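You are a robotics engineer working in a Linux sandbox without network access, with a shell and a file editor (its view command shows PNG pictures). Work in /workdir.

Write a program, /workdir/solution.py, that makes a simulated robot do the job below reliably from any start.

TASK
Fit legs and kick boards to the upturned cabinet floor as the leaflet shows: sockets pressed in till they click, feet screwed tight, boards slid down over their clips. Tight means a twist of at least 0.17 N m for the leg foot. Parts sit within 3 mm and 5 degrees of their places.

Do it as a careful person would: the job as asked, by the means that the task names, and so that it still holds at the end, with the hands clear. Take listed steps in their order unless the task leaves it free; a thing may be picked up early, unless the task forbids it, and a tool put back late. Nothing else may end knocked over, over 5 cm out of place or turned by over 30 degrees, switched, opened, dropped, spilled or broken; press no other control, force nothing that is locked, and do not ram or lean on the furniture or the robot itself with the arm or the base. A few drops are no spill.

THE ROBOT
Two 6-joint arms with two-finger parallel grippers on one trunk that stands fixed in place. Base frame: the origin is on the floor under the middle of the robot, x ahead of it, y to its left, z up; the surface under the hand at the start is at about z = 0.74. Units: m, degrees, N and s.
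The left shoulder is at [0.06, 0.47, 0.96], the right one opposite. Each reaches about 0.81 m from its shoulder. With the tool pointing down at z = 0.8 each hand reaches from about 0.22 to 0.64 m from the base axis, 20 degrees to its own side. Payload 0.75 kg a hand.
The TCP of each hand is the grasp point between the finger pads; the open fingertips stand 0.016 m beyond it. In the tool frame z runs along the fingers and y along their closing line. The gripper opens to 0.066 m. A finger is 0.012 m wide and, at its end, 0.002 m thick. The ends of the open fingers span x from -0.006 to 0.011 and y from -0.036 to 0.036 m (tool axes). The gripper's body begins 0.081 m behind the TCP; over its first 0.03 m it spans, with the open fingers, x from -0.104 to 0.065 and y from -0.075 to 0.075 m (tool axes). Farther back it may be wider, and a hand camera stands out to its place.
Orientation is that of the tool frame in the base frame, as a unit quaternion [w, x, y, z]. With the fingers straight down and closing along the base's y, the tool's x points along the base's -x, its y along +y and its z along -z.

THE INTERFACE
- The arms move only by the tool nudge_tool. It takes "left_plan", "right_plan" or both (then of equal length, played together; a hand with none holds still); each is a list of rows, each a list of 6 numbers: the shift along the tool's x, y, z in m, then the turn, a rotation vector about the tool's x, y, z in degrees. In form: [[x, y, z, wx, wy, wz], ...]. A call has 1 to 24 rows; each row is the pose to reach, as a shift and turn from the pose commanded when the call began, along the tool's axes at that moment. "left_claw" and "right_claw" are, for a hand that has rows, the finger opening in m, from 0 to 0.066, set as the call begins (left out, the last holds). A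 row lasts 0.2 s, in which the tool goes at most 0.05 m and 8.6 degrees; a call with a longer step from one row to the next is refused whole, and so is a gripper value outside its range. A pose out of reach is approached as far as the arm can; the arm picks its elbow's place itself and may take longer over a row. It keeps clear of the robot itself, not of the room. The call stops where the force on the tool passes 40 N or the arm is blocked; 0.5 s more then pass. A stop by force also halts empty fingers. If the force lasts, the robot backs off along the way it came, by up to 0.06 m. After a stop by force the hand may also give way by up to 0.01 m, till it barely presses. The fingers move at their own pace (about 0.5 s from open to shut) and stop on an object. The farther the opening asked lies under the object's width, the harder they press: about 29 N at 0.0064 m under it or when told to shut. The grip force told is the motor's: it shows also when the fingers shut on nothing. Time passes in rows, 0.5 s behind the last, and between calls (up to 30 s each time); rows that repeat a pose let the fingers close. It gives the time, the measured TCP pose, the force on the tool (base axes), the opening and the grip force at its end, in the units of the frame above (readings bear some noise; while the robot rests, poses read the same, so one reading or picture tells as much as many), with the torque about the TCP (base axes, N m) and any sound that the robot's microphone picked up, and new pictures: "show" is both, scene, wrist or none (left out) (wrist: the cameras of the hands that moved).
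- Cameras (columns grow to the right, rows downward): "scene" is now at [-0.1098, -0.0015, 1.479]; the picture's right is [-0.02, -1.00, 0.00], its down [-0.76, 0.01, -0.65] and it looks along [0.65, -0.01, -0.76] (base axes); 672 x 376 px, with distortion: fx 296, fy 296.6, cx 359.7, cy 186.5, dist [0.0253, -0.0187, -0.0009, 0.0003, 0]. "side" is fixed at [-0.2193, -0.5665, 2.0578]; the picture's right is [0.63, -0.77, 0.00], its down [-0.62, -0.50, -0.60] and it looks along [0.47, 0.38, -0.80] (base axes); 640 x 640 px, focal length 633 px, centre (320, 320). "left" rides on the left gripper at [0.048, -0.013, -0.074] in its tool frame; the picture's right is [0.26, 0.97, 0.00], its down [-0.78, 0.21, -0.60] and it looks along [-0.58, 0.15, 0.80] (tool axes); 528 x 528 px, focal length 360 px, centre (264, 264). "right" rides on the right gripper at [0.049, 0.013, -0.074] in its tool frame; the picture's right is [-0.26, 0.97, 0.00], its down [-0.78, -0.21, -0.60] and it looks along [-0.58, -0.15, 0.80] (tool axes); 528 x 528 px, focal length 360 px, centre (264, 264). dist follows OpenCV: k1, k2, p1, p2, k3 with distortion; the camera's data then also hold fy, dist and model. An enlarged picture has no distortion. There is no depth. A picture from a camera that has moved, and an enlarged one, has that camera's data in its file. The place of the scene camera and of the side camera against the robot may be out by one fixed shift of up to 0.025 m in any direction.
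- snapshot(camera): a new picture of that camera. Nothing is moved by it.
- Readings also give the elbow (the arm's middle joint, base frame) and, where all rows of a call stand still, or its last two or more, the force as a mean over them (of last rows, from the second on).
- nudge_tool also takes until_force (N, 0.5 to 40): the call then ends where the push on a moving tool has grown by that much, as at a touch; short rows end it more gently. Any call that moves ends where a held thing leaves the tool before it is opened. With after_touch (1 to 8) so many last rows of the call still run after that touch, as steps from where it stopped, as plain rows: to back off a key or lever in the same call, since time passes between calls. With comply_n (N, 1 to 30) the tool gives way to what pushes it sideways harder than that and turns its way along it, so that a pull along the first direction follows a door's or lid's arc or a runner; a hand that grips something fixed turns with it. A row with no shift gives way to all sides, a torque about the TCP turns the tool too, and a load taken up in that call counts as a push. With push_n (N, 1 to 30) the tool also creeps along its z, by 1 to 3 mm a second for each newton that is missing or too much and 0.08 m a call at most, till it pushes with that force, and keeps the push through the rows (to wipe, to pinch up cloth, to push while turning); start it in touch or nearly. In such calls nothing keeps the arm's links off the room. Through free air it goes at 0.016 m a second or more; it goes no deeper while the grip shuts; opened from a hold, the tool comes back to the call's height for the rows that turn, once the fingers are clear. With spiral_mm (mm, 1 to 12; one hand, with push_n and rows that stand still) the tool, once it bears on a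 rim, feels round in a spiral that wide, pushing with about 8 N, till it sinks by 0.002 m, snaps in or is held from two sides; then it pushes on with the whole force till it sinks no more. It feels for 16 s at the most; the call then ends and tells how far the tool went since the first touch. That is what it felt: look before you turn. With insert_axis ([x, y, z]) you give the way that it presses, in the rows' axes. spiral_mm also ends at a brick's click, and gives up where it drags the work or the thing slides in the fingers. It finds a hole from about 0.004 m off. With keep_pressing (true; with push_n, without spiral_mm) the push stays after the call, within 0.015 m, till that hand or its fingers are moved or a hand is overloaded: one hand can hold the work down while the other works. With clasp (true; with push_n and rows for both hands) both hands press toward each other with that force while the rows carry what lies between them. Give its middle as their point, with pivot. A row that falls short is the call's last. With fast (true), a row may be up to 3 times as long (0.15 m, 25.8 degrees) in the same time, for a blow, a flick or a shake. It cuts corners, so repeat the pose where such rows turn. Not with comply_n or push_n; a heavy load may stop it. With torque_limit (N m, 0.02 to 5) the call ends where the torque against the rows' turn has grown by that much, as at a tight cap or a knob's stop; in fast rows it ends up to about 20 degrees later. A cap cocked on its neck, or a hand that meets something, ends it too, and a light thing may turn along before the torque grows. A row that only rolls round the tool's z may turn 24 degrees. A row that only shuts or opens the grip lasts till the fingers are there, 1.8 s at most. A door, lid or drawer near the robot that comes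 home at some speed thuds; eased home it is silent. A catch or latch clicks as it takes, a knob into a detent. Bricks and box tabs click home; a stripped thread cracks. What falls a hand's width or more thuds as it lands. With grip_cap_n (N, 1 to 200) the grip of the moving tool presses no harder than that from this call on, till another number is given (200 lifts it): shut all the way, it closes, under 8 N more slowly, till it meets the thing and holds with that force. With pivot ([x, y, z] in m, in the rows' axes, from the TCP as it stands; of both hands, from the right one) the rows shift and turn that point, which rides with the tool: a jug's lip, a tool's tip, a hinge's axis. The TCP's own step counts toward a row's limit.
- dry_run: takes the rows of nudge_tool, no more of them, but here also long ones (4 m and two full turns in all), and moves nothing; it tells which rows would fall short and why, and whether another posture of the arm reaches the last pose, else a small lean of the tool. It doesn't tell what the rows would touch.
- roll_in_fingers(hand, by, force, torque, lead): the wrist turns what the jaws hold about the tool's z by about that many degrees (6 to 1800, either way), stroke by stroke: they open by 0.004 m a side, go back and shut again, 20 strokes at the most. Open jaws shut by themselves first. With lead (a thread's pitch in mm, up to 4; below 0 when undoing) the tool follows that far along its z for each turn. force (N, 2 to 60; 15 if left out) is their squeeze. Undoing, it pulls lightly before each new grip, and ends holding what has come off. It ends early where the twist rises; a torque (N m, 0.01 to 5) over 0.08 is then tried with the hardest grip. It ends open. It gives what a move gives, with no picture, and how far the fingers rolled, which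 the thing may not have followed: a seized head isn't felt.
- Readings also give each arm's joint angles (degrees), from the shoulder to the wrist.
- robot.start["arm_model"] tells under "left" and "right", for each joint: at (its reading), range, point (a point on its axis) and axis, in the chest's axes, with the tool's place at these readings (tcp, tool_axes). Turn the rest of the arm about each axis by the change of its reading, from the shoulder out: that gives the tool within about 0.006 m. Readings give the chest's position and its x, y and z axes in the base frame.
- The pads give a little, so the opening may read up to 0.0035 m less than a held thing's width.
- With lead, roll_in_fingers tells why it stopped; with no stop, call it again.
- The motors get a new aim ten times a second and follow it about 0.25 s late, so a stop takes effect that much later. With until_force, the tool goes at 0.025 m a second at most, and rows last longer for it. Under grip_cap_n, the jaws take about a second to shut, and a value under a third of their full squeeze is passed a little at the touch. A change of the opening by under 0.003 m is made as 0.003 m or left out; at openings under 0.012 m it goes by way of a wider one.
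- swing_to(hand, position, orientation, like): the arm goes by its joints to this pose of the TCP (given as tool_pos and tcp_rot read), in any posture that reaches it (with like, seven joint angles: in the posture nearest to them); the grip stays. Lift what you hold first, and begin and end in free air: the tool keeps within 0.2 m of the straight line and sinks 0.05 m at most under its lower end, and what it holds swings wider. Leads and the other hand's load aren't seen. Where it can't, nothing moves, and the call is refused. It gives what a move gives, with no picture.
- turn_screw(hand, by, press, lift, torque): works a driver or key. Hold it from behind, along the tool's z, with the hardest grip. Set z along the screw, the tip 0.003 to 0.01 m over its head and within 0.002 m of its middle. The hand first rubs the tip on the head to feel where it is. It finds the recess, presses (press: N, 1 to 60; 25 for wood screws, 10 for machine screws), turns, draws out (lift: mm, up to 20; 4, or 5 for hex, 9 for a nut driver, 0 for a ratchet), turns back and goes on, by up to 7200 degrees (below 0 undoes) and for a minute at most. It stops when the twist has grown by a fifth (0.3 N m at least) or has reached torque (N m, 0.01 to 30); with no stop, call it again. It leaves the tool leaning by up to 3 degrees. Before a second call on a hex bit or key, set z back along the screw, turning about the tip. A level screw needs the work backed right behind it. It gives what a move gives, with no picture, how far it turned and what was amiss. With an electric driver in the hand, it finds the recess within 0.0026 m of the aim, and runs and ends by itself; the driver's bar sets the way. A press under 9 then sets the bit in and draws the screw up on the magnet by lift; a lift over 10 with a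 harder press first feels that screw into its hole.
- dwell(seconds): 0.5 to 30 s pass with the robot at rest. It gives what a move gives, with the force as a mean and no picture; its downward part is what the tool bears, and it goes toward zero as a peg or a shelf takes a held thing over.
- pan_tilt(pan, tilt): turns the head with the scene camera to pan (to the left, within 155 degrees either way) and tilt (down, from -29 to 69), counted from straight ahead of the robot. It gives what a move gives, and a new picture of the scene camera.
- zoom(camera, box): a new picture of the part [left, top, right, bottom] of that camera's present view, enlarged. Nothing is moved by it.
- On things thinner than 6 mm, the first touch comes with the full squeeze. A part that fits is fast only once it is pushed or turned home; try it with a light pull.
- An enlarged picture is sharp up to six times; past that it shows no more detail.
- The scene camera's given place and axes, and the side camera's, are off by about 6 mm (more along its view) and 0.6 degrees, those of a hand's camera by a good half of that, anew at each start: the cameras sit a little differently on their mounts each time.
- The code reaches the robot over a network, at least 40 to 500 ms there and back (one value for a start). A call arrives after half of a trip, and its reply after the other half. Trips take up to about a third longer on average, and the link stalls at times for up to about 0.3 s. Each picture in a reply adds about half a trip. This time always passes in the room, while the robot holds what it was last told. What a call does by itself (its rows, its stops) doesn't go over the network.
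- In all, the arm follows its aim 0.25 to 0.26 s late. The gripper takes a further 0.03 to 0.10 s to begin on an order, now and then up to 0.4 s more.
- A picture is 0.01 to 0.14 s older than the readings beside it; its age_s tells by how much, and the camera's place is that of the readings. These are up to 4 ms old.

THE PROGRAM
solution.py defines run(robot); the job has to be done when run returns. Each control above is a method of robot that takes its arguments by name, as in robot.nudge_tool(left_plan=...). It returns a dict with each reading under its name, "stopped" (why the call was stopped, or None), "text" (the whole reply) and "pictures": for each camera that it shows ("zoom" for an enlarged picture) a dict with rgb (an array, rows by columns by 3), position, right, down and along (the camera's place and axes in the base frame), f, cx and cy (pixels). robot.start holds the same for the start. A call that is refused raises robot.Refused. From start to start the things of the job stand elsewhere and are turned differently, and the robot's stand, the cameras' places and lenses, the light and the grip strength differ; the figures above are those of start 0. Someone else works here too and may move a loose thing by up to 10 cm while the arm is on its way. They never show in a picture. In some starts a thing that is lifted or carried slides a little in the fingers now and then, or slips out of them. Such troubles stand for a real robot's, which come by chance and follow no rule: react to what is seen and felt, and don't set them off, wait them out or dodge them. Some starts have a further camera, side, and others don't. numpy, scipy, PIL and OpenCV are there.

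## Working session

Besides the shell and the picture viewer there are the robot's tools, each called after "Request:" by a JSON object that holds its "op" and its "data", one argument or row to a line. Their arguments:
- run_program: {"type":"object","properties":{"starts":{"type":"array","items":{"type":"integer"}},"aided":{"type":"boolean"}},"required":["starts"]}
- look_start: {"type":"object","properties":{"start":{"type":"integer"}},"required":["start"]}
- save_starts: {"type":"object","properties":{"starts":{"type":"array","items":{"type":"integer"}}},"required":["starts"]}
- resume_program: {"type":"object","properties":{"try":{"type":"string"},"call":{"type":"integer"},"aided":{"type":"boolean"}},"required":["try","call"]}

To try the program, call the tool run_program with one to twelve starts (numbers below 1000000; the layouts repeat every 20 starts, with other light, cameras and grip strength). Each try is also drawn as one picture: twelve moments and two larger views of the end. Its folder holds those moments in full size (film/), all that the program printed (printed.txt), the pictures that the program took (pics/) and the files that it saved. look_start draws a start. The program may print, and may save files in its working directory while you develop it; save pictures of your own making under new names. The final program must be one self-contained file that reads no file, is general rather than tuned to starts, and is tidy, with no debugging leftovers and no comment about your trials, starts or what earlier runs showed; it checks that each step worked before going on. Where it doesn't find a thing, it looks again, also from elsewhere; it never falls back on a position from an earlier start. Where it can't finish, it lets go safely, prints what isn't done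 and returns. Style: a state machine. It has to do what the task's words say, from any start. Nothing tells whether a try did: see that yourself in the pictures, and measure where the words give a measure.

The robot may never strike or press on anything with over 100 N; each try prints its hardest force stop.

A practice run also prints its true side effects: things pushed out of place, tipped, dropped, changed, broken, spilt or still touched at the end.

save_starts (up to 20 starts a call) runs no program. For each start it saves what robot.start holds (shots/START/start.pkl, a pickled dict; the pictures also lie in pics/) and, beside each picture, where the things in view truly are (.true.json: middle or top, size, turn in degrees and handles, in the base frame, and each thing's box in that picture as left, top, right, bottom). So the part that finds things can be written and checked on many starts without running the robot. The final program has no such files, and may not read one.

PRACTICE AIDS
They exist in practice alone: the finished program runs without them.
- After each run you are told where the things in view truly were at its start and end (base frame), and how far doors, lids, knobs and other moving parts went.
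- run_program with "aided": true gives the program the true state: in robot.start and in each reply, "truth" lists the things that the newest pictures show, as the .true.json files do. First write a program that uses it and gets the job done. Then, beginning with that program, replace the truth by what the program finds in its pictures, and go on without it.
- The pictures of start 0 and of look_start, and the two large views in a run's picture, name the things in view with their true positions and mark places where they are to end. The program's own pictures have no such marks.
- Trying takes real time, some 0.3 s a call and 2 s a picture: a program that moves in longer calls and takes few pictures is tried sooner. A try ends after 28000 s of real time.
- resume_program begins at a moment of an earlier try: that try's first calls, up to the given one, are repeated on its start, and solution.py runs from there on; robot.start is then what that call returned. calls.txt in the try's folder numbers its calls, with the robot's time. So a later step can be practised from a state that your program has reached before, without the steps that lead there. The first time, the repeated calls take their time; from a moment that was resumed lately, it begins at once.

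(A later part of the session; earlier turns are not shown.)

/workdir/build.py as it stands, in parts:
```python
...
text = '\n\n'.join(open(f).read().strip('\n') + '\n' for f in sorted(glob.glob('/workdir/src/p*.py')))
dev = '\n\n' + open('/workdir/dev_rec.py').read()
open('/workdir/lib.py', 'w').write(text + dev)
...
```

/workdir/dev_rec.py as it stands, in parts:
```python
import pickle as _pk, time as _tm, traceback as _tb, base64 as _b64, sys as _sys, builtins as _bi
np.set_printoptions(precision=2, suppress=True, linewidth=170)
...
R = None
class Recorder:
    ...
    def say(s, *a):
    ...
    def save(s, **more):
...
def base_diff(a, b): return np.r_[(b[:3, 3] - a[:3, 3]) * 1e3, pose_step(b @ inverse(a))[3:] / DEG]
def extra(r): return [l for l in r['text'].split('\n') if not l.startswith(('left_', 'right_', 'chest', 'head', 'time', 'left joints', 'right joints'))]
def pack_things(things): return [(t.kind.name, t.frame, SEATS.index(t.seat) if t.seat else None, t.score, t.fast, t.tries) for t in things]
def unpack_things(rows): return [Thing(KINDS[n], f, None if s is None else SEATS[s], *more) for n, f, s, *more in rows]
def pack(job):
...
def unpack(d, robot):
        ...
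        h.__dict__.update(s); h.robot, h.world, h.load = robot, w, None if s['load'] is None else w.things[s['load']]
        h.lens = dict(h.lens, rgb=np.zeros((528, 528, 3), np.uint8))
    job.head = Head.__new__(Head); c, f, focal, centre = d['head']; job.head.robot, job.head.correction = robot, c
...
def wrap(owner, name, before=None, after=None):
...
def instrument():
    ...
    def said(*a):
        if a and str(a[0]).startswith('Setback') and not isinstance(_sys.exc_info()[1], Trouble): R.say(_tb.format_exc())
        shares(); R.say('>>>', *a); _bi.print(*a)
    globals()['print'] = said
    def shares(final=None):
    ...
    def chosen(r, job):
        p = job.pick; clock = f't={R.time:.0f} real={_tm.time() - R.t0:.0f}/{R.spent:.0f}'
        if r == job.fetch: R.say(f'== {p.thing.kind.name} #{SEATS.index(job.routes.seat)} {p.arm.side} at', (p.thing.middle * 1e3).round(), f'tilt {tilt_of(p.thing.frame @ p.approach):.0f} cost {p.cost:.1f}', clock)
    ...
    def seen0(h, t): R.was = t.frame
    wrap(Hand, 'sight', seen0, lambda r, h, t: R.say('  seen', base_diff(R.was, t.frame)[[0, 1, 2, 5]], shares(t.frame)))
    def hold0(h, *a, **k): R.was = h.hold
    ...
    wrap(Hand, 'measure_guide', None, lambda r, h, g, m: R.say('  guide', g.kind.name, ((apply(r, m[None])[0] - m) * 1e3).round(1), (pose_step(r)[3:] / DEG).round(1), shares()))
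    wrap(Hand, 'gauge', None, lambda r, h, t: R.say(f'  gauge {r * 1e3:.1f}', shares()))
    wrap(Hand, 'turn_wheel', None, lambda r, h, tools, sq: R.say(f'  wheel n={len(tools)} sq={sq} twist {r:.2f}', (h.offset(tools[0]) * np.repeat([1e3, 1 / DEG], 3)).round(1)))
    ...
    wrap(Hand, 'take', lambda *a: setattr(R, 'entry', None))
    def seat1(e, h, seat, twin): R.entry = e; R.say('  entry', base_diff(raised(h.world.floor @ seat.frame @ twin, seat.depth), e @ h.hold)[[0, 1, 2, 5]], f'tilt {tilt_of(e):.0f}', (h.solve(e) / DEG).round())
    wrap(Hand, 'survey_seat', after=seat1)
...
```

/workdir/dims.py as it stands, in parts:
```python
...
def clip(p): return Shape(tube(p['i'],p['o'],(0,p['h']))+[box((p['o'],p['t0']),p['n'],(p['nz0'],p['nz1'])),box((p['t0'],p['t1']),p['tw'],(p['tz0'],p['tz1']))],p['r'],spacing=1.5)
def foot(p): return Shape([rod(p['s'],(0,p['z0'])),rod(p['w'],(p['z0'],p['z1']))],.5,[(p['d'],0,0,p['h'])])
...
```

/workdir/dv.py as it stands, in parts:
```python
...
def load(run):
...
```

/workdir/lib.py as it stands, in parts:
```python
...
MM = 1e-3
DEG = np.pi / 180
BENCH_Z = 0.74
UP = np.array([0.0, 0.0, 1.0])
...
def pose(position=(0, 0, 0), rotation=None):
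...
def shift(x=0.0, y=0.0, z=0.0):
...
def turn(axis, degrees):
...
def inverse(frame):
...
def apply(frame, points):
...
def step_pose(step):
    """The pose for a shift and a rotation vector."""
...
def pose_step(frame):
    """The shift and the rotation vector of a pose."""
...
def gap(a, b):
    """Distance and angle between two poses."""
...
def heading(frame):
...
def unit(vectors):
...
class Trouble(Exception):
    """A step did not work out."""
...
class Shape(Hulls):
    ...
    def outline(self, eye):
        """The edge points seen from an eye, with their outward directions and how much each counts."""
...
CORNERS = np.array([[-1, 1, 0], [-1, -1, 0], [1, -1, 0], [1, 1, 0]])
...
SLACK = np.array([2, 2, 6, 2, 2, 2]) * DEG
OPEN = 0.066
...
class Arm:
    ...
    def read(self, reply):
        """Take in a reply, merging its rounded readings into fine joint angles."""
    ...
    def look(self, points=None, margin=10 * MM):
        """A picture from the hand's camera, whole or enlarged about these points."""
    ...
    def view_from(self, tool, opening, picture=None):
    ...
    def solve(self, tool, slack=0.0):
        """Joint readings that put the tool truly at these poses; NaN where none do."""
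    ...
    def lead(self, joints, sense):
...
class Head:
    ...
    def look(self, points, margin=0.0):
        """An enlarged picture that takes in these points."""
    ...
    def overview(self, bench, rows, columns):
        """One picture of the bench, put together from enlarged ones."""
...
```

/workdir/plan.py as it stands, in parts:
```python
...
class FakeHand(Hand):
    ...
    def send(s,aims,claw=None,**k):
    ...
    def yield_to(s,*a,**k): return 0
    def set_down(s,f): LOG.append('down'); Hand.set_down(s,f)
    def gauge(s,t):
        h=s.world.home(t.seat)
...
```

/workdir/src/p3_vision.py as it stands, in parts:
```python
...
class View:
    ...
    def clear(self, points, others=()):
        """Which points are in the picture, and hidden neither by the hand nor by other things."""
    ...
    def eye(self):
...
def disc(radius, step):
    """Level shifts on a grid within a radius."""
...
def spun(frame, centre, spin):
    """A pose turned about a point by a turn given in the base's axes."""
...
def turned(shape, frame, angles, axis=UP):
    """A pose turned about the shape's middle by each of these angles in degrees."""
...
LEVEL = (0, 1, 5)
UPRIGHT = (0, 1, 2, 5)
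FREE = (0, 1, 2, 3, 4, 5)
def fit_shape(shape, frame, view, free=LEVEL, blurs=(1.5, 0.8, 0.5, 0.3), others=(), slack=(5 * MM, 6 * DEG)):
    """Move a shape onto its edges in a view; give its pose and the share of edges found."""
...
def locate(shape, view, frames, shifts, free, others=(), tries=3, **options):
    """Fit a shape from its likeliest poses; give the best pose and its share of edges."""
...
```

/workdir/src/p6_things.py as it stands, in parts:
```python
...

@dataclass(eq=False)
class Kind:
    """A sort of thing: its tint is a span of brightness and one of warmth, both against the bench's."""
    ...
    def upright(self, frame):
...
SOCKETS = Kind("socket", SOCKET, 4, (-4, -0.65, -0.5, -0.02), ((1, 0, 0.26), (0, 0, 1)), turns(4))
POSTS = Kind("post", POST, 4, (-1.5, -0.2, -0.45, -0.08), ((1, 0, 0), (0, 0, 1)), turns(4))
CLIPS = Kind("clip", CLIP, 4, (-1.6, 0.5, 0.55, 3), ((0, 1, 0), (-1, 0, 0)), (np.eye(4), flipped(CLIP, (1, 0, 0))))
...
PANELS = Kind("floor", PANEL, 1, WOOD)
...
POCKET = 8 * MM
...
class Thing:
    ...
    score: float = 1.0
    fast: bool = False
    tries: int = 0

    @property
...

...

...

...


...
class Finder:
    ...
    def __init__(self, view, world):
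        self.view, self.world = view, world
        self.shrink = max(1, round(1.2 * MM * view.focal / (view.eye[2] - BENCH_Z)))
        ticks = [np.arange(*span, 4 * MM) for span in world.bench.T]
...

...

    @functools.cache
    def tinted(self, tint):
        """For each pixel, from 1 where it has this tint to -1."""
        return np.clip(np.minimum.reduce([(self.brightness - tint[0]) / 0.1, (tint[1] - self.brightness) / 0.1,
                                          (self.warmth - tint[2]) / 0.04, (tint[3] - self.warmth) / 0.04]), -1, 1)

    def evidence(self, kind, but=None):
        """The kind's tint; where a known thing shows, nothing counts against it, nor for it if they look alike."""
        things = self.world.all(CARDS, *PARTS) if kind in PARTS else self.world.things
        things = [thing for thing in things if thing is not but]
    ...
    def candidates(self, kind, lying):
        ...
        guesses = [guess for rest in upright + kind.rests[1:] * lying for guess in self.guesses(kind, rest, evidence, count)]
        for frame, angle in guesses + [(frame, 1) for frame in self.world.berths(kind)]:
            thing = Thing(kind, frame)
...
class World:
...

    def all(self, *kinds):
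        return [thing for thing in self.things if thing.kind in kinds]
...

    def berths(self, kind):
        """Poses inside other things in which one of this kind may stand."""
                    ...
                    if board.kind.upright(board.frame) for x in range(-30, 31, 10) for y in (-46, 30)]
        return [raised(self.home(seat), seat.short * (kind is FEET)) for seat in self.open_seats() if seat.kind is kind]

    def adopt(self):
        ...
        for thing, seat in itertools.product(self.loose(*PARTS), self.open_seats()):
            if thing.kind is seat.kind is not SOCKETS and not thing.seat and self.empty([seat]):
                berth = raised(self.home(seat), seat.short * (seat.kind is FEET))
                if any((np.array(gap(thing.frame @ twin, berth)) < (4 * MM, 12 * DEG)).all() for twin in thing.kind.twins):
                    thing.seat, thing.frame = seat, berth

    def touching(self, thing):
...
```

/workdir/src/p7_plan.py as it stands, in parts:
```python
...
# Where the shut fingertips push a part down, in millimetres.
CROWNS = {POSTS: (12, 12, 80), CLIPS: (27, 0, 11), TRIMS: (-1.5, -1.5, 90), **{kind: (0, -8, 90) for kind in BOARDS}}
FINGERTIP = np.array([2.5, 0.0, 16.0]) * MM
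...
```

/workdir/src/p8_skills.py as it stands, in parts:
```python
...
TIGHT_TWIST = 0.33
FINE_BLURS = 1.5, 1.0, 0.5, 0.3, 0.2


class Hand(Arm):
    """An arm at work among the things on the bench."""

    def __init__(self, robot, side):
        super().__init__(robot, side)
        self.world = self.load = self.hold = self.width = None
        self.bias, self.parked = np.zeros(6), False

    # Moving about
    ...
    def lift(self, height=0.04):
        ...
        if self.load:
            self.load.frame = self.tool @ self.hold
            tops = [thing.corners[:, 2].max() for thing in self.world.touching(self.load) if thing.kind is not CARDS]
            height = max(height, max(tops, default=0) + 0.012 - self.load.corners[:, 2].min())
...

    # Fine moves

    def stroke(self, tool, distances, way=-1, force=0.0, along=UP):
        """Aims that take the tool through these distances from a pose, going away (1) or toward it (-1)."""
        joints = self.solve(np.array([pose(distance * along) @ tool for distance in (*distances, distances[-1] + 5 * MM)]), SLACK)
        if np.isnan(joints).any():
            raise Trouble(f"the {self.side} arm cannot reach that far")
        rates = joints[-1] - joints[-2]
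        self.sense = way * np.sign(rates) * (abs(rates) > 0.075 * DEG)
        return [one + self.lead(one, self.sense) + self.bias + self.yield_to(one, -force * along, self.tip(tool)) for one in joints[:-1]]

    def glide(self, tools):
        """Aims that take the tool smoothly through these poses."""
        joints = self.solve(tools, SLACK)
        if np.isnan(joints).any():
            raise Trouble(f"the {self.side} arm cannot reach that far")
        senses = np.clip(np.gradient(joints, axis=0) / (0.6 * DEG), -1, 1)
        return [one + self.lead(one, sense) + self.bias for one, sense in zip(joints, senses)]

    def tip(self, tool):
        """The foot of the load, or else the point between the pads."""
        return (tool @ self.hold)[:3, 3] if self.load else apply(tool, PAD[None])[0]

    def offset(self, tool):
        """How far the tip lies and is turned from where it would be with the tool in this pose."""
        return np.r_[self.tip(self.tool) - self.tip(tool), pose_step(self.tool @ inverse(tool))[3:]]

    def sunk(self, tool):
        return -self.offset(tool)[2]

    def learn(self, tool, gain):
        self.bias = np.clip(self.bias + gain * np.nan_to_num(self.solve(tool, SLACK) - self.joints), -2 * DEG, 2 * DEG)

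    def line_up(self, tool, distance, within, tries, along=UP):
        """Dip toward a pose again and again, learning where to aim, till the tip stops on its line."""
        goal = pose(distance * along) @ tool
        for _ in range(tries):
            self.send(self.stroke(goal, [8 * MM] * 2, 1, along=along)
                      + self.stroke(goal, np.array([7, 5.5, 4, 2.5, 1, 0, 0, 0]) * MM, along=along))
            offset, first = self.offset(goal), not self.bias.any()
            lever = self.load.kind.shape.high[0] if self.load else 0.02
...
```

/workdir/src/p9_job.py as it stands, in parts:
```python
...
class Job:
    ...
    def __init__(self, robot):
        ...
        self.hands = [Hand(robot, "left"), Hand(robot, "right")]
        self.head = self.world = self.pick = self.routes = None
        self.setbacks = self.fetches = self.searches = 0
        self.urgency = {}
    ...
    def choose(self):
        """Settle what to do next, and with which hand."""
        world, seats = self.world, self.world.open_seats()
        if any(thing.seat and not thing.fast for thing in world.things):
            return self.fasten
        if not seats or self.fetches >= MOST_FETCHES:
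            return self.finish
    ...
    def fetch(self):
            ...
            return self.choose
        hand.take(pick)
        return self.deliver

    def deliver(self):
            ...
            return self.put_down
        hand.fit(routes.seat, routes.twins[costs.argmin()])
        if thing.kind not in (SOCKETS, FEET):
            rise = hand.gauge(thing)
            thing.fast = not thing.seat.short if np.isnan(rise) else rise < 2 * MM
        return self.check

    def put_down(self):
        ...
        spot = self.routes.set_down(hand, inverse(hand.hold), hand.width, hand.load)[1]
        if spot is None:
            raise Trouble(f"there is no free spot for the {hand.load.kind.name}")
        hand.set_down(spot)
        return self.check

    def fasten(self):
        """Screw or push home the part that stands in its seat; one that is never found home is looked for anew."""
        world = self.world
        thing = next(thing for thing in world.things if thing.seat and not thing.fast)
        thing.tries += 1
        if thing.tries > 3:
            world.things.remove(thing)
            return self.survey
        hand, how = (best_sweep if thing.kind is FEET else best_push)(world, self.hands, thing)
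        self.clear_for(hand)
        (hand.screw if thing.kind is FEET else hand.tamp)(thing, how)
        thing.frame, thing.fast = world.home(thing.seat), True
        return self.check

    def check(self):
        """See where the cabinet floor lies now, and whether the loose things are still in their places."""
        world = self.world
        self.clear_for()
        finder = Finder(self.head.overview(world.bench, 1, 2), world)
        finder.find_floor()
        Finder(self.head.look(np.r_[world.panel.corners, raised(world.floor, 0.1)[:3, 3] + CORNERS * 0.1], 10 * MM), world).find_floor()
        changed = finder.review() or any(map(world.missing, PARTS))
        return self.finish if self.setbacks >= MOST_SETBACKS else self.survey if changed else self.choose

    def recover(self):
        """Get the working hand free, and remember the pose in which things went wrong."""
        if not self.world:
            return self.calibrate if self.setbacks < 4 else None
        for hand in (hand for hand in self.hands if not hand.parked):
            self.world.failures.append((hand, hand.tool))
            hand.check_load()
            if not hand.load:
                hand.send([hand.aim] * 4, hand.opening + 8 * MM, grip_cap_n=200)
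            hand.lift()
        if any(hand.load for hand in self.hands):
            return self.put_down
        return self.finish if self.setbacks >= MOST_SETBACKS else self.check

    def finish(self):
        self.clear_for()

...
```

```bash
cd /workdir && cp -r src tmp/src_ctx7a && python3 - <<'EOF'
s=open('src/p8_skills.py').read()
a=s.index("    # Fine moves")
head=s[:a]
head=head.replace('''        self.world = self.load = self.hold = self.width = None
        self.bias, self.parked = np.zeros(6), False
''','''        self.world = self.load = self.width = None
        self.hold, self.nose = np.eye(4), PAD
        self.bias, self.parked = np.zeros(6), False
''').replace('''class Hand(Arm):
    """An arm at work among the things on the bench."""''','''class Hand(Arm):
    """An arm at work among the things on the bench.

    Fine moves steer the load, whose pose in the tool is the hold, or else the bare tool.
    The nose is the point of it that matters most.
    """''').replace('''FINE_BLURS = 1.5, 1.0, 0.5, 0.3, 0.2
''','''FINE_BLURS = 1.5, 1.0, 0.5, 0.3, 0.2
STAGGER = 11 * MM
''').replace("self.load.frame = self.tool @ self.hold\n","self.load.frame = self.frame\n")
body='''    # Fine moves

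    @property
    def frame(self):
        return self.tool @ self.hold

    def postures(self, frames):
        joints = self.solve(np.asarray(frames) @ inverse(self.hold), SLACK)
        if np.isnan(joints).any():
            raise Trouble(f"the {self.side} arm cannot reach that far")
        return joints

    def stroke(self, frame, distances, way=-1, force=0.0, along=UP):
        """Aims that lead through these distances from a pose, going away (1) or toward it (-1)."""
        joints = self.postures([pose(distance * along) @ frame for distance in (*distances, distances[-1] + 5 * MM)])
        rates = joints[-1] - joints[-2]
        self.sense = way * np.sign(rates) * (abs(rates) > 0.075 * DEG)
        return [one + self.lead(one, self.sense) + self.bias + self.yield_to(one, -force * along, self.tip(frame))
                for one in joints[:-1]]

    def glide(self, frames):
        """Aims that lead smoothly through these poses."""
        joints = self.postures(frames)
        senses = np.clip(np.gradient(joints, axis=0) / (0.6 * DEG), -1, 1)
        return [one + self.lead(one, sense) + self.bias for one, sense in zip(joints, senses)]

    def tip(self, frame):
        return apply(frame, self.nose[None])[0]

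    def offset(self, frame):
        """How far the nose lies and is turned from where this pose would have it."""
        return np.r_[self.tip(self.frame) - self.tip(frame), pose_step(self.frame @ inverse(frame))[3:]]

    def sunk(self, frame):
        return -self.offset(frame)[2]

    def under(self, frame):
        """This pose, moved level to where the nose now is."""
        return pose(self.offset(frame)[:3] * [1, 1, 0]) @ frame

    def learn(self, frame, gain):
        errors = np.nan_to_num(self.solve(frame @ inverse(self.hold), SLACK) - self.joints)
        self.bias = np.clip(self.bias + gain * errors, -2 * DEG, 2 * DEG)

    def line_up(self, frame, distance, within, tries, along=UP):
        """Dip toward a pose again and again, learning where to aim, till the nose stops on its line."""
        goal = pose(distance * along) @ frame
        for _ in range(tries):
            self.send(self.stroke(goal, [8 * MM] * 2, 1, along=along)
                      + self.stroke(goal, np.array([7, 5.5, 4, 2.5, 1, 0, 0, 0]) * MM, along=along))
            offset, first = self.offset(goal), not self.bias.any()
            lever = self.load.kind.shape.high[0] if self.load else 0.02
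            aligned = np.linalg.norm([*np.cross(offset[:3], along), offset[:3] @ along / 3, offset[5] * lever]) < within
            self.learn(goal, 0.9 if first else 0.3 if aligned else 0.5)
            if aligned:
                break

    # Taking and leaving

    def sight(self, thing):
        """Measure a resting thing from close by, trying the poses in which it looks alike from afar."""
        kind, shape, world = thing.kind, thing.kind.shape, self.world
        view, others = self.look(thing.corners, 20 * MM), screens(world.things, thing)
        guesses = [thing.frame]
        if kind in (CLIPS, TRIMS, POSTS):
            quarters = kind is not POSTS and kind.upright(thing.frame)
            guesses += turned(shape, thing.frame, (90, 180, 270) if quarters else (180,) * (not kind.upright(thing.frame)))
        if kind in (FEET, *BOARDS) and kind.upright(thing.frame) and not world.on_floor(thing):
            guesses.append(raised(thing.frame, 2 * BENCH_Z + POCKET - 2 * thing.corners[:, 2].min()))
        step = 1.5 * MM / np.linalg.norm((thing.corners - thing.middle)[:, :2], axis=1).max() / DEG
        found = [locate(shape, view, turned(shape, guess, np.arange(-4, 5) * step), disc(15 * MM, 1.2 * MM), LEVEL, others, 2)
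                 for guess in guesses]
        leaning = [fit_leaning(shape, frame, view, others) for frame, share in found if share > 0.2]
        frame, share = max(found + [(frame, share - 0.07) for frame, share in leaning], key=lambda one: one[1])
        if share < 0.36:
            world.things.remove(thing)
            world.phantoms.append(thing)
            raise Trouble(f"a {kind.name} is not where it was")
        if kind is FEET:
            frame = frame @ turn("z", -pose_step(inverse(thing.frame) @ frame)[5] / DEG)
        thing.frame = frame

    def take(self, pick):
        """Close on a thing from the hover above it, and lift it."""
        goal = pick.thing.frame @ pick.approach
        self.bias, back = np.zeros(6), unit(UP - goal[:3, 2])
        self.line_up(goal, 22 * MM, 2.5 * MM, 3, back)
        self.send(self.stroke(goal, np.array([17, 12, 8, 5, 3, 1.5, 0, 0, 0]) * MM, along=back))
        if np.linalg.norm(self.offset(goal)[:3] * [1, 1, 0.7]) > 2.2 * MM:
            self.learn(goal, 0.6)
            self.line_up(goal, 0, 2.2 * MM, 2, back)
        self.grasp(0)
        if abs(self.opening + 0.6 * MM - pick.width) > 3 * MM:
            self.grasp(pick.opening)
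            raise Trouble(f"the fingers did not close on the {pick.thing.kind.name}")
        self.load, self.width, self.nose = pick.thing, pick.width, np.zeros(3)
        self.hold = step_pose(pose_step(inverse(self.tool) @ goal) * [1, 0, 1, 0, 1, 0]) @ inverse(pick.grip)
        self.lift()
        self.measure_load()

    def unload(self):
        thing, self.load.frame = self.load, self.frame
        self.load, self.hold, self.nose = None, np.eye(4), PAD
        return thing

    def check_load(self):
        if self.load and self.opening < self.width - 6 * MM:
            lost = self.unload()
            self.world.things.remove(lost)
            raise Trouble(f"a {lost.kind.name} slipped out of the fingers")

    def measure_load(self):
        """Find how the load lies in the fingers, between which it may slide and swivel."""
        self.check_load()
        shape, tool, frame = self.load.kind.shape, self.tool, self.frame
        view, pad = self.look(apply(frame, shape.corners)), apply(tool, PAD[None])[0]
        tool, frame = self.tool, self.frame
        shifts = disc(12 * MM, 1.2 * MM)[:, [0, 2, 1]] @ tool[:3, :3].T
        merit, found, share = -np.inf, frame, 0.0
        for angles in (range(-9, 10, 3), [*range(-36, -9, 3), *range(12, 37, 3)]):
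            for angle in angles if share < 0.55 else ():
                guess = spun(frame, pad, step_pose(np.r_[0, 0, 0, tool[:3, 1] * angle * DEG]))
                fit = locate(shape, view, [guess], shifts, FREE, tries=2, blurs=FINE_BLURS)
                moved = pose_step(pose(-PAD) @ inverse(tool) @ fit[0] @ inverse(self.hold) @ pose(PAD))
                doubt = abs(moved) @ [3, 15, 3, 0.3, 0.15, 0.3 * (self.load.kind is not FEET)]
                if fit[1] - doubt > merit:
                    merit, (found, share) = fit[1] - doubt, fit
        if share < 0.33:
            raise Trouble(f"the {self.load.kind.name} was not made out in the fingers")
        self.hold, self.load.frame = inverse(tool) @ found, found

    def let_go(self):
        """Open the fingers and draw them up from the load."""
        self.unload()
        self.grasp(self.width + 10 * MM)
        self.lift(0.035)

    def set_down(self, frame):
        """Stand the load on a free spot."""
        thing, self.nose = self.load, np.zeros(3)
        self.travel(self.postures(raised(frame, 0.03)))
        self.check_load()
        with contextlib.suppress(Trouble):
            self.measure_load()
        self.bias = np.zeros(6)
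        self.line_up(frame, 5 * MM, 2.5 * MM, 2)
        self.send(self.stroke(frame, np.array([3.5, 2, 0.5, -1, -2.5, -2.5]) * MM))
        self.let_go()
        thing.frame, thing.score = frame, 0.6

    def withdraw(self):
        """Get clear of whatever the hand is at; a load that does not come up with it is let go."""
        with contextlib.suppress(Trouble):
            self.check_load()
        if not self.load:
            self.send([self.aim] * 4, self.opening + 8 * MM, grip_cap_n=200)
            return self.lift()
        try:
            self.lift()
        except Trouble:
            self.let_go()

    # Fitting

    def viewpoint(self, entry, guide, mouth):
        """A posture near the entry in which the hand's camera sees most of a guide's mouth past the load."""
        lengthwise = entry[:3, 0] * 0.05
        moves = np.array([np.r_[x, y, z] * MM + k * lengthwise for x in (0, -20, 20, -45, 45) for y in (0, -20, 20, -45, 45)
                          for z in (16, 30) for k in (range(-2, 3) if self.load.kind in BOARDS else (0,))])
        tools = np.array([pose(move) @ entry for move in moves]) @ inverse(self.hold)
        joints = self.solve(tools)
        room = self.room(np.nan_to_num(joints))
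        merits = -4 * np.linalg.norm(moves, axis=1) - 5 * (room < 3 * MM) - np.maximum(0.6 - room / (20 * MM), 0)
        merits[np.isnan(joints[:, 0])] = -np.inf
        for k in np.flatnonzero(merits > merits.max() - 1):
            view = self.view_from(tools[k], self.opening)
            points = apply(guide.frame, guide.kind.shape.outline(apply(inverse(guide.frame), view.eye[None])[0])[1])
            points = points[np.linalg.norm(points - mouth, axis=1) < (0.025 if guide.kind is CLIPS else 0.045)]
            others = [(self.load.kind.shape, tools[k] @ self.hold, MM)]
            others += screens(self.world.all(FEET, POSTS), guide) * (guide.kind is CLIPS)
            merits[k] += view.clear(points, others).sum() / max(1, len(points))
        return joints[merits.argmax()]

    def measure_guide(self, guide, mouth):
        """How a guide is moved from where it should stand."""
        view = self.look(mouth + CORNERS * 0.035 - 0.01 * UP)
        shape, others = guide.kind.shape, screens(self.world.things, guide)
        frames = turned(shape, guide.frame, (-3, 0, 3) if guide.kind is CLIPS else (0,))
        frame, share = locate(shape, view, frames, disc(5 * MM, 1.2 * MM), FREE if guide.kind is POSTS else UPRIGHT,
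                              others, blurs=FINE_BLURS[1:])
        if share < 0.25:
            raise Trouble(f"the {guide.kind.name} was not made out past the {self.load.kind.name}")
        return frame @ inverse(guide.frame)

    def survey_seat(self, seat, twin):
        """Measure the load and its guides; give the load's pose at the entry that suits them best, and their mouths."""
        start = raised(self.world.home(seat) @ twin, seat.depth)
        rates, errors, mouths = [], [], []
        for guide in self.world.guides(seat):
            mouth = self.world.mouth(seat, guide)
            self.travel(self.viewpoint(start, guide, mouth))
            self.measure_load()
            moved = self.measure_guide(guide, mouth)
            mouths.append((mouth, apply(moved, mouth[None])[0]))
            firm = guide.frame[:2, :2].T * [[0.3 if guide.kind in BOARDS else 1], [1]]
            rates += [*firm @ np.c_[np.eye(2), np.cross(UP, mouth - start[:3, 3])[:2]], [0, 0, 0.02]]
            errors += [*firm @ (mouths[-1][1] - mouth)[:2], 0.02 * heading(moved)]
        if not mouths:
            raise Trouble(f"there is nothing to hold the {seat.kind.name}")
        x, y, angle = np.linalg.lstsq(rates, errors)[0]
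        rise = np.mean([seen[2] - planned[2] for planned, seen in mouths])
        entry = shift(x, y, rise) @ spun(start, start[:3, 3], turn("z", angle / DEG))
        return entry, [(apply(inverse(start), planned[None])[0] * [1, 1, 0], seen) for planned, seen in mouths]

    def peck(self, entry):
        """Dip the nose into its guide, and aim better where it lands beside it; whether it went in."""
        self.send(self.stroke(entry, [8 * MM] * 2, 1) + self.stroke(entry, np.arange(7, -5, -1.5) * MM)
                  + self.stroke(entry, [-5.5 * MM] * 3, force=1.0))
        if self.load.kind in BOARDS:
            self.measure_load()
        self.check_load()
        if 1.5 * MM < self.sunk(entry) <= 4.5 * MM:
            self.send(self.stroke(self.under(entry), np.array([-1.5, -3, -4, -4, -4]) * MM - self.sunk(entry), force=3.0))
            if self.load.kind in BOARDS:
                self.measure_load()
        if self.sunk(entry) > 4.5 * MM:
            return True
        offset = self.offset(entry)
        self.learn(pose(-offset[:3] * [1, 1, 0]) @ spun(self.frame, self.tip(self.frame), turn("z", -offset[5] / DEG)), 0.5)
        return False

    def probe(self, entry, reach):
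        """Peck at an entry, and then round about it; give the pose at which the nose went in, or None."""
        spokes = [shift()] * 3 + [shift(reach * np.cos(angle), reach * np.sin(angle)) for angle in np.arange(5) * 0.8 * np.pi]
        return next((spoke @ entry for spoke in spokes if self.peck(spoke @ entry)), None)

    def thread_rails(self, entry, mouths, reach):
        """Bring a board's rails over their clips, one after the other; give its pose at the second, or None."""
        (late, low), (early, high) = mouths
        roll = max(STAGGER - (high[2] - low[2]), 0) / (early[0] - late[0])
        for nose, mouth in mouths[::-1]:
            self.nose, rolled = nose, entry @ turn("y", roll / DEG)
            stage = pose(mouth - self.tip(rolled)) @ rolled
            if nose is early:
                self.line_up(stage, 3 * MM, 1.5 * MM, 2)
            found = self.probe(stage, reach)
            if found is None:
                return None
        return pose(self.tip(found) - self.tip(entry)) @ entry

    def enter(self, seat, twin):
        """Bring the load into its guides; give its pose at their mouths."""
        self.bias = np.zeros(6)
        for reach in np.array([0.7, 1.3, 1.9]) * MM:
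            entry, mouths = self.survey_seat(seat, twin)
            if seat.kind in BOARDS:
                found = self.thread_rails(entry, mouths, reach)
            else:
                self.line_up(entry, 3 * MM, 1.5 * MM, 2)
                found = self.probe(entry, reach)
            if found is not None:
                return found
            self.send(self.stroke(entry, np.linspace(-self.sunk(entry), 10 * MM, 6), 1))
        raise Trouble(f"the {seat.kind.name} would not go in")

    def slide(self, entry, depth):
        """Go down along a guide, pushing harder only where it sticks."""
        while self.sunk(entry) < depth - 2.5 * MM:
            before = self.sunk(entry)
            for force in (0, 4, 9):
                heights = -np.linspace(self.sunk(entry), min(before + 20 * MM, depth), 7)
                self.send(self.stroke(entry, np.r_[heights, heights[-1]], force=force))
                if self.sunk(entry) > min(before + 8 * MM, depth - 2.5 * MM):
                    break
            else:
                return

    def clicked(self):
        return "snap" in self.heard or "click" in self.heard

    def press(self, entry, depth, forces):
        """Press home, harder and harder till there is a click; give the depth that was reached."""
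        line = self.under(entry)
        with contextlib.suppress(Trouble):
            for force in itertools.takewhile(lambda _: not self.clicked(), forces):
                self.send(self.stroke(line, [-depth] * 3, force=force))
        reached = self.sunk(entry)
        self.send(self.stroke(self.frame, [0] * 2))
        return reached

    def fit(self, seat, twin):
        """Set the load into a seat."""
        self.heard = ""
        entry = self.enter(seat, twin)
        depth = entry[2, 3] - self.world.berth(seat)[2, 3]
        if seat.kind is SOCKETS:
            self.press(entry, depth, SNAP_FORCES)
            if not self.clicked():
                raise Trouble("the socket did not click")
        else:
            self.slide(entry, depth)
            if self.press(entry, depth, (3,)) < depth - 3.5 * MM:
                raise Trouble(f"the {seat.kind.name} stuck on its way down")
        self.check_load()
        thing = self.load
        thing.seat, thing.fast = seat, seat.kind is SOCKETS
        try:
            self.let_go()
        finally:
            thing.frame = self.world.berth(seat)

    # Making fast

    def gauge(self, thing, least=0.3):
        """Measure how far above its seat a thing stands; NaN if it does not show there."""
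        shape, home = thing.kind.shape, self.world.home(thing.seat)
        view, others = self.look(thing.corners, 12 * MM), screens(self.world.things, thing)
        heights = np.arange(-2 * MM, thing.seat.short + 8 * MM, 1.2 * MM)
        shifts = (disc(2.5 * MM, 1.2 * MM)[:, None] + np.outer(heights, UP)).reshape(-1, 3)
        frame, share = locate(shape, view, [home], shifts, UPRIGHT, others, 4, slack=(3 * MM, 3 * DEG))
        offset = frame[:3, 3] - home[:3, 3]
        if share < least or np.linalg.norm(offset[:2]) > 4 * MM:
            return np.nan
        thing.frame = raised(home, max(offset[2], 0))
        return offset[2]

    def tamp(self, thing, tool):
        """Push a thing down with the shut fingertips, and feel and see that it is home."""
        depth = thing.frame[2, 3] - self.world.home(thing.seat)[2, 3]
        self.travel(self.postures(raised(tool, 0.03)), 0)
        self.bias, self.heard = np.zeros(6), ""
        self.line_up(tool, 6 * MM, 2 * MM, 2)
        self.slide(tool, depth)
        felt = abs(self.press(tool, depth, SNAP_FORCES if thing.kind is SOCKETS else (5, 10)) - depth) < 3.5 * MM
        self.lift()
        self.grasp(OPEN)
        rise = self.gauge(thing)
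        if not (felt if np.isnan(rise) else rise < 2 * MM):
            raise Trouble(f"the {thing.kind.name} is not home")

    def turn_wheel(self, tools, squeeze):
        """Pinch a wheel so lightly that it can slip, turn it, and come back open; give the twist at the end."""
        stride = 2 if tilt_of(tools[0]) < 11 and len(tools) > 12 else 1
        aims, twist = self.glide(tools)[::stride], 0.0
        with contextlib.suppress(Trouble):
            self.send(aims[:1] * 6 + aims + aims[-1:] * 2, 0, grip_cap_n=squeeze, fast=stride > 1)
            twist = self.moment[2]
        reached = abs(self.postures(tools) - self.joints).sum(1).argmin()
        back = self.glide(tools[::-1])[len(tools) - 1 - reached::2 * stride] + self.glide(tools[[0, 0]])
        self.send([self.aim] * 3 + back, OPEN, grip_cap_n=200, fast=True)
        self.learn(tools[0], 0.3)
        return twist

    def screw(self, foot, sweep):
        """Wind a foot down with a light pinch, and tighten it with a firm one."""
        home, swept = pose(wheel_of(self.world.home(foot.seat))), SWEEP_STEP * np.arange(len(sweep))
        hovers = raised(pose(wheel_of(foot.frame)) @ sweep, 0.03)
        first = (strain(self, hovers) + swept / 360).argmin()
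        self.travel(self.postures(hovers[first]), OPEN)
        self.bias, lowest, idle, squeeze = np.zeros(6), np.inf, 0, 12
        while idle < 900 + 2 * swept[-1]:
            rise = self.gauge(foot)
            if np.isnan(rise):
                raise Trouble("the foot was not made out on its post")
            tools = raised(home @ sweep, np.maximum(rise - swept / 360 * PITCH, 0))
            if lowest == np.inf:
                descent = self.stroke(tools[first], np.array([20, 12, 6, 3, 0, 0]) * MM)
                self.send(descent + self.glide(tools[[*range(first, 0, -1), 0, 0]]))
            lowest, idle = (rise, 0) if rise < lowest - 0.7 * MM else (lowest, idle + max(swept[-1], 120))
            twist = max(self.turn_wheel(tools[:7], squeeze) for _ in range(2)) if rise < 1.2 * MM or idle > 350 else 0
            if twist > TIGHT_TWIST and rise < 2.5 * MM:
                return self.lift()
            if twist > TIGHT_TWIST / 2:
                squeeze, idle = min(squeeze + 2, 24), idle - swept[-1] / 2
            else:
                self.turn_wheel(tools, 7 if idle > 350 else 4)
        raise Trouble("the foot would not screw down")
'''
head=head.replace("STAGGER = 11 * MM\n","STAGGER = 11 * MM\nSNAP_FORCES = 12, 18, 24, 29, 34\n")
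open('src/p8_skills.py','w').write(head+body)

s=open('src/p3_vision.py').read().rstrip('\n')
s+='''


def fit_leaning(shape, frame, view, others=()):
    """Fit a shape that may lean, with its lowest corner kept at its height."""
    free = fit_shape(shape, frame, view, FREE, (2, 1.5, 1, 0.5), others)[0]
    drop = apply(frame, shape.corners)[:, 2].min() - apply(free, shape.corners)[:, 2].min()
    ray = free[:3, 3] - view.eye
    return fit_shape(shape, pose(ray * drop / ray[2]) @ free, view, others=others)
'''
open('src/p3_vision.py','w').write(s)

s=open('src/p6_things.py').read()
s=s.replace('''    @functools.cache
    def tinted(self, tint):
        """For each pixel, from 1 where it has this tint to -1."""
        return np.clip(np.minimum.reduce([(self.brightness - tint[0]) / 0.1, (tint[1] - self.brightness) / 0.1,
                                          (self.warmth - tint[2]) / 0.04, (tint[3] - self.warmth) / 0.04]), -1, 1)
''','''    def tinted(self, tint):
        """For each pixel, from 1 where it has this tint to -1."""
        if tint not in self.tints:
            margins = [(self.brightness - tint[0]) / 0.1, (tint[1] - self.brightness) / 0.1,
                       (self.warmth - tint[2]) / 0.04, (tint[3] - self.warmth) / 0.04]
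            self.tints[tint] = np.clip(np.minimum.reduce(margins), -1, 1)
        return self.tints[tint]
''').replace("        self.view, self.world = view, world\n","        self.view, self.world, self.tints = view, world, {}\n")
s=s.replace('''    def all(self, *kinds):''','''    def berth(self, seat):
        """Where a part stands when it is let go in a seat."""
        return raised(self.home(seat), seat.short)

    def guides(self, seat):
        """The things along which a part slides into a seat, the lowest first."""
        near = self.touching(Thing(seat.kind, self.home(seat)))
        return sorted((thing for thing in near if thing.kind in seat.guides and (thing.seat or thing.kind is PANELS)),
                      key=lambda thing: round(thing.frame[2, 3], 3))

    def mouth(self, seat, guide):
        """The point at which a part enters a guide."""
        points, top = apply(self.home(seat), seat.kind.shape.points), guide.corners[:, 2].max()
        near = points[guide.distance(points) < 3 * MM]
        return np.r_[(near.min(0) + near.max(0))[:2] / 2, top]

    def all(self, *kinds):''').replace("def berths(self, kind)","def niches(self, kind)").replace("self.world.berths(kind)","self.world.niches(kind)")
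s=s.replace('''        return [raised(self.home(seat), seat.short * (kind is FEET)) for seat in self.open_seats() if seat.kind is kind]
''','''        return [frame for seat in self.open_seats() if seat.kind is kind for frame in (self.home(seat), self.berth(seat))]
''')
s=s.replace('''                berth = raised(self.home(seat), seat.short * (seat.kind is FEET))
                if any((np.array(gap(thing.frame @ twin, berth)) < (4 * MM, 12 * DEG)).all() for twin in thing.kind.twins):
                    thing.seat, thing.frame = seat, berth
''','''                for frame, twin in itertools.product((self.home(seat), self.berth(seat)), thing.kind.twins):
                    if (np.array(gap(thing.frame @ twin, frame)) < (4 * MM, 12 * DEG)).all():
                        thing.seat, thing.frame = seat, frame
''')
s=s.replace("    fast: bool = False\n    tries: int = 0\n","    fast: bool = False\n")
open('src/p6_things.py','w').write(s)

s=open('src/p7_plan.py').read()
s=s.replace("CROWNS = {POSTS: (12, 12, 80), CLIPS: (27, 0, 11), TRIMS: (-1.5, -1.5, 90), **{kind: (0, -8, 90) for kind in BOARDS}}",
"CROWNS = {SOCKETS: (17.7, 0, 40), POSTS: (12, 12, 80), CLIPS: (27, 0, 11), TRIMS: (-1.5, -1.5, 90),\n          **{kind: (0, -8, 90) for kind in BOARDS}}")
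s=s.replace('''@dataclass
class Pick:''','''def best_lookout(world, arms, thing):
    """The arm and the posture that best hold the open hand's camera over a thing."""
    tools = around(np.r_[thing.middle[:2], thing.corners[:, 2].max() + 0.03], range(-50, 51, 10), range(0, 360, 30), FINGERTIP)
    costs = np.array([reach_costs(world, arm, [tools], OPEN) for arm in arms])
    which, where = np.unravel_index(costs.argmin(), costs.shape)
    return arms[which], arms[which].solve(tools[where])


@dataclass
class Pick:''')
open('src/p7_plan.py','w').write(s)

s=open('src/p9_job.py').read()
s=s.replace("        self.head = self.world = self.pick = self.routes = None\n","        self.head = self.world = self.pick = self.routes = self.doubted = None\n")
s=s.replace('''        world, seats = self.world, self.world.open_seats()
        if any(''','''        world, seats = self.world, self.world.open_seats()
        if self.doubted:
            return self.inspect
        if any(''')
s=s.replace('''        hand.fit(routes.seat, routes.twins[costs.argmin()])
        if thing.kind not in (SOCKETS, FEET):
            rise = hand.gauge(thing)
            thing.fast = not thing.seat.short if np.isnan(rise) else rise < 2 * MM
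        return self.check
''','''        self.doubted = routes.seat
        hand.fit(routes.seat, routes.twins[costs.argmin()])
        if thing.kind not in (SOCKETS, FEET):
            rise = hand.gauge(thing)
            if np.isnan(rise):
                return self.check
            thing.fast = rise < 2 * MM
        self.doubted = None
        return self.check
''')
a=s.index("    def fasten(self):"); b=s.index("    def finish(self):")
s=s[:a]+'''    def fasten(self):
        """Screw or push home the part that stands in its seat."""
        world = self.world
        thing = next(thing for thing in world.things if thing.seat and not thing.fast)
        hand, how = (best_sweep if thing.kind is FEET else best_push)(world, self.hands, thing)
        self.clear_for(hand)
        self.doubted = thing.seat
        (hand.screw if thing.kind is FEET else hand.tamp)(thing, how)
        thing.frame, thing.fast, self.doubted = world.home(thing.seat), True, None
        return self.check

    def inspect(self):
        """Look closely at a seat where something went wrong: is a part in it, and if not, are its guides there?"""
        world, seat, self.doubted = self.world, self.doubted, None
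        known = [thing for thing in world.things if thing.seat is seat]
        part = known[0] if known else Thing(seat.kind, world.berth(seat), seat)
        for thing in (part, *(guide for guide in world.guides(seat) if guide.seat)):
            hand, posture = best_lookout(world, self.hands, thing)
            self.clear_for(hand)
            hand.travel(posture, OPEN)
            rise = hand.gauge(thing, 0.25 if thing in world.things else 0.48)
            if np.isnan(rise):
                world.things = [other for other in world.things if other is not thing]
            elif thing is part:
                world.things = [other for other in world.things if other is not part and (other.seat or other.kind is not part.kind)]
                world.things.append(part)
                part.fast = rise < 2 * MM and part.kind not in (SOCKETS, FEET)
                break
        return self.check

    def check(self):
        """See where the cabinet floor lies now, and whether the loose things are still in their places."""
        world = self.world
        self.clear_for()
        finder = Finder(self.head.overview(world.bench, 1, 2), world)
        finder.find_floor()
        changed = finder.review() or any(map(world.missing, PARTS))
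        return self.finish if self.setbacks >= MOST_SETBACKS else self.survey if changed else self.choose

    def recover(self):
        """Get the working hand free, and remember the pose in which things went wrong."""
        if not self.world:
            return self.calibrate if self.setbacks < 4 else None
        for hand in (hand for hand in self.hands if not hand.parked):
            self.world.failures.append((hand, hand.tool))
            hand.withdraw()
        if any(hand.load for hand in self.hands):
            return self.put_down
        return self.finish if self.setbacks >= MOST_SETBACKS else self.check

'''+s[b:]
open('src/p9_job.py','w').write(s)

s=open('dev_rec.py').read()
s=s.replace(", t.fast, t.tries)",", t.fast)").replace("else SEATS[s], *more)","else SEATS[s], *more[:2])")
s=s.replace("def seat1(e, h, seat, twin): R.entry = e; R.say('  entry', base_diff(raised(h.world.floor @ seat.frame @ twin, seat.depth), e @ h.hold)[[0, 1, 2, 5]], f'tilt {tilt_of(e):.0f}', (h.solve(e) / DEG).round())",
"def seat1(r, h, seat, twin): e = R.entry = r[0]; t = e @ inverse(h.hold); R.say('  entry', base_diff(raised(h.world.floor @ seat.frame @ twin, seat.depth), e)[[0, 1, 2, 5]], f'tilt {tilt_of(t):.0f}', (h.solve(t) / DEG).round())\n    wrap(Hand, 'probe', lambda h, e, reach: setattr(R, 'entry', e)); wrap(Hand, 'thread_rails', lambda *a: setattr(R, 'entry', None), lambda e, *a: setattr(R, 'entry', e))")
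s=s.replace("lambda r, h, t: R.say(f'  gauge {r * 1e3:.1f}', shares())","lambda r, h, t, *a: R.say(f'  gauge {t.kind.name} {r * 1e3:.1f}', shares())")
s=s.replace("        h.lens = dict(h.lens,","        if not h.load: h.hold, h.nose = np.eye(4), PAD\n        h.lens = dict(h.lens,")
s=s.replace("base_diff(R.was, t.frame)[[0, 1, 2, 5]], shares(t.frame)","base_diff(R.was, t.frame).round(1), shares(t.frame)")
open('dev_rec.py','w').write(s)
s=open('plan.py').read()
s=s.replace("def gauge(s,t):","def gauge(s,t,*a):")
open('plan.py','w').write(s)
EOF
python3 build.py dev && ./par.sh plan.py 1 16
```

```text
1 34s n=19 rows=5023 calls=413 l l l l l l l l l l l l l swl335/0 r swl105/40 r swl335/0 r swl335/0 lo16r30c1 sh17r20c0 co18r15c0 tampr0 <<All parts are fitted.>>
16 35s n=20 rows=4995 calls=415 l l l l l l l l l l l l r down l swl335/0 r swl115/45 r swl335/0 r swl335/0 lo16r30c0 sh17r20c0 co18r5c0 tampr0 <<All parts are fitted.>>
```

```bash
cd /workdir && python3 - <<'EOF'
s=open('src/p8_skills.py').read()
s=s.replace("STAGGER = 11 * MM","STAGGER = 13 * MM")
open('src/p8_skills.py','w').write(s)
s=open('src/p6_things.py').read()
s=s.replace("if thing.kind is seat.kind is not SOCKETS and not thing.seat","if thing.kind is seat.kind and not thing.seat")
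open('src/p6_things.py','w').write(s)
s=open('src/p9_job.py').read()
s=s.replace("for guide in world.guides(seat) if guide.seat))","for guide in world.guides(seat) if guide.kind not in (PANELS, SOCKETS)))")
s=s.replace("self.routes = self.doubted = None","self.routes = self.origin = self.doubted = None")
s=s.replace("        hand.take(pick)\n","        self.origin = pick.thing.frame\n        hand.take(pick)\n")
s=s.replace('''        if spot is None:
            raise Trouble(f"there is no free spot for the {hand.load.kind.name}")
        hand.set_down(spot)
''','''        hand.set_down(self.origin if spot is None else spot)
''')
open('src/p9_job.py','w').write(s)
s=open('dev_rec.py').read()
s=s.replace("clock = f't={R.time:.0f} real={_tm.time() - R.t0:.0f}/{R.spent:.0f}'","clock = f't={R.time:.0f} real={_tm.time() - R.t0:.0f}/{R.spent:.0f} mem={_rs.getrusage(0).ru_maxrss >> 10}'; R.save(last=pack(job))")
s=s.replace("import pickle as _pk,","import resource as _rs, pickle as _pk,")
s=s.replace("shares(); R.say('>>>', *a); _bi.print(*a)","shares(); R.say('>>>', *a); _bi.print(*a) if not str(a[0]).startswith('Setback') else None")
open('dev_rec.py','w').write(s)
EOF
python3 build.py dev; rm -rf runs/0{0,1}[0-9]_start*/pics runs/027*/pics
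```

```text
(no output)
```

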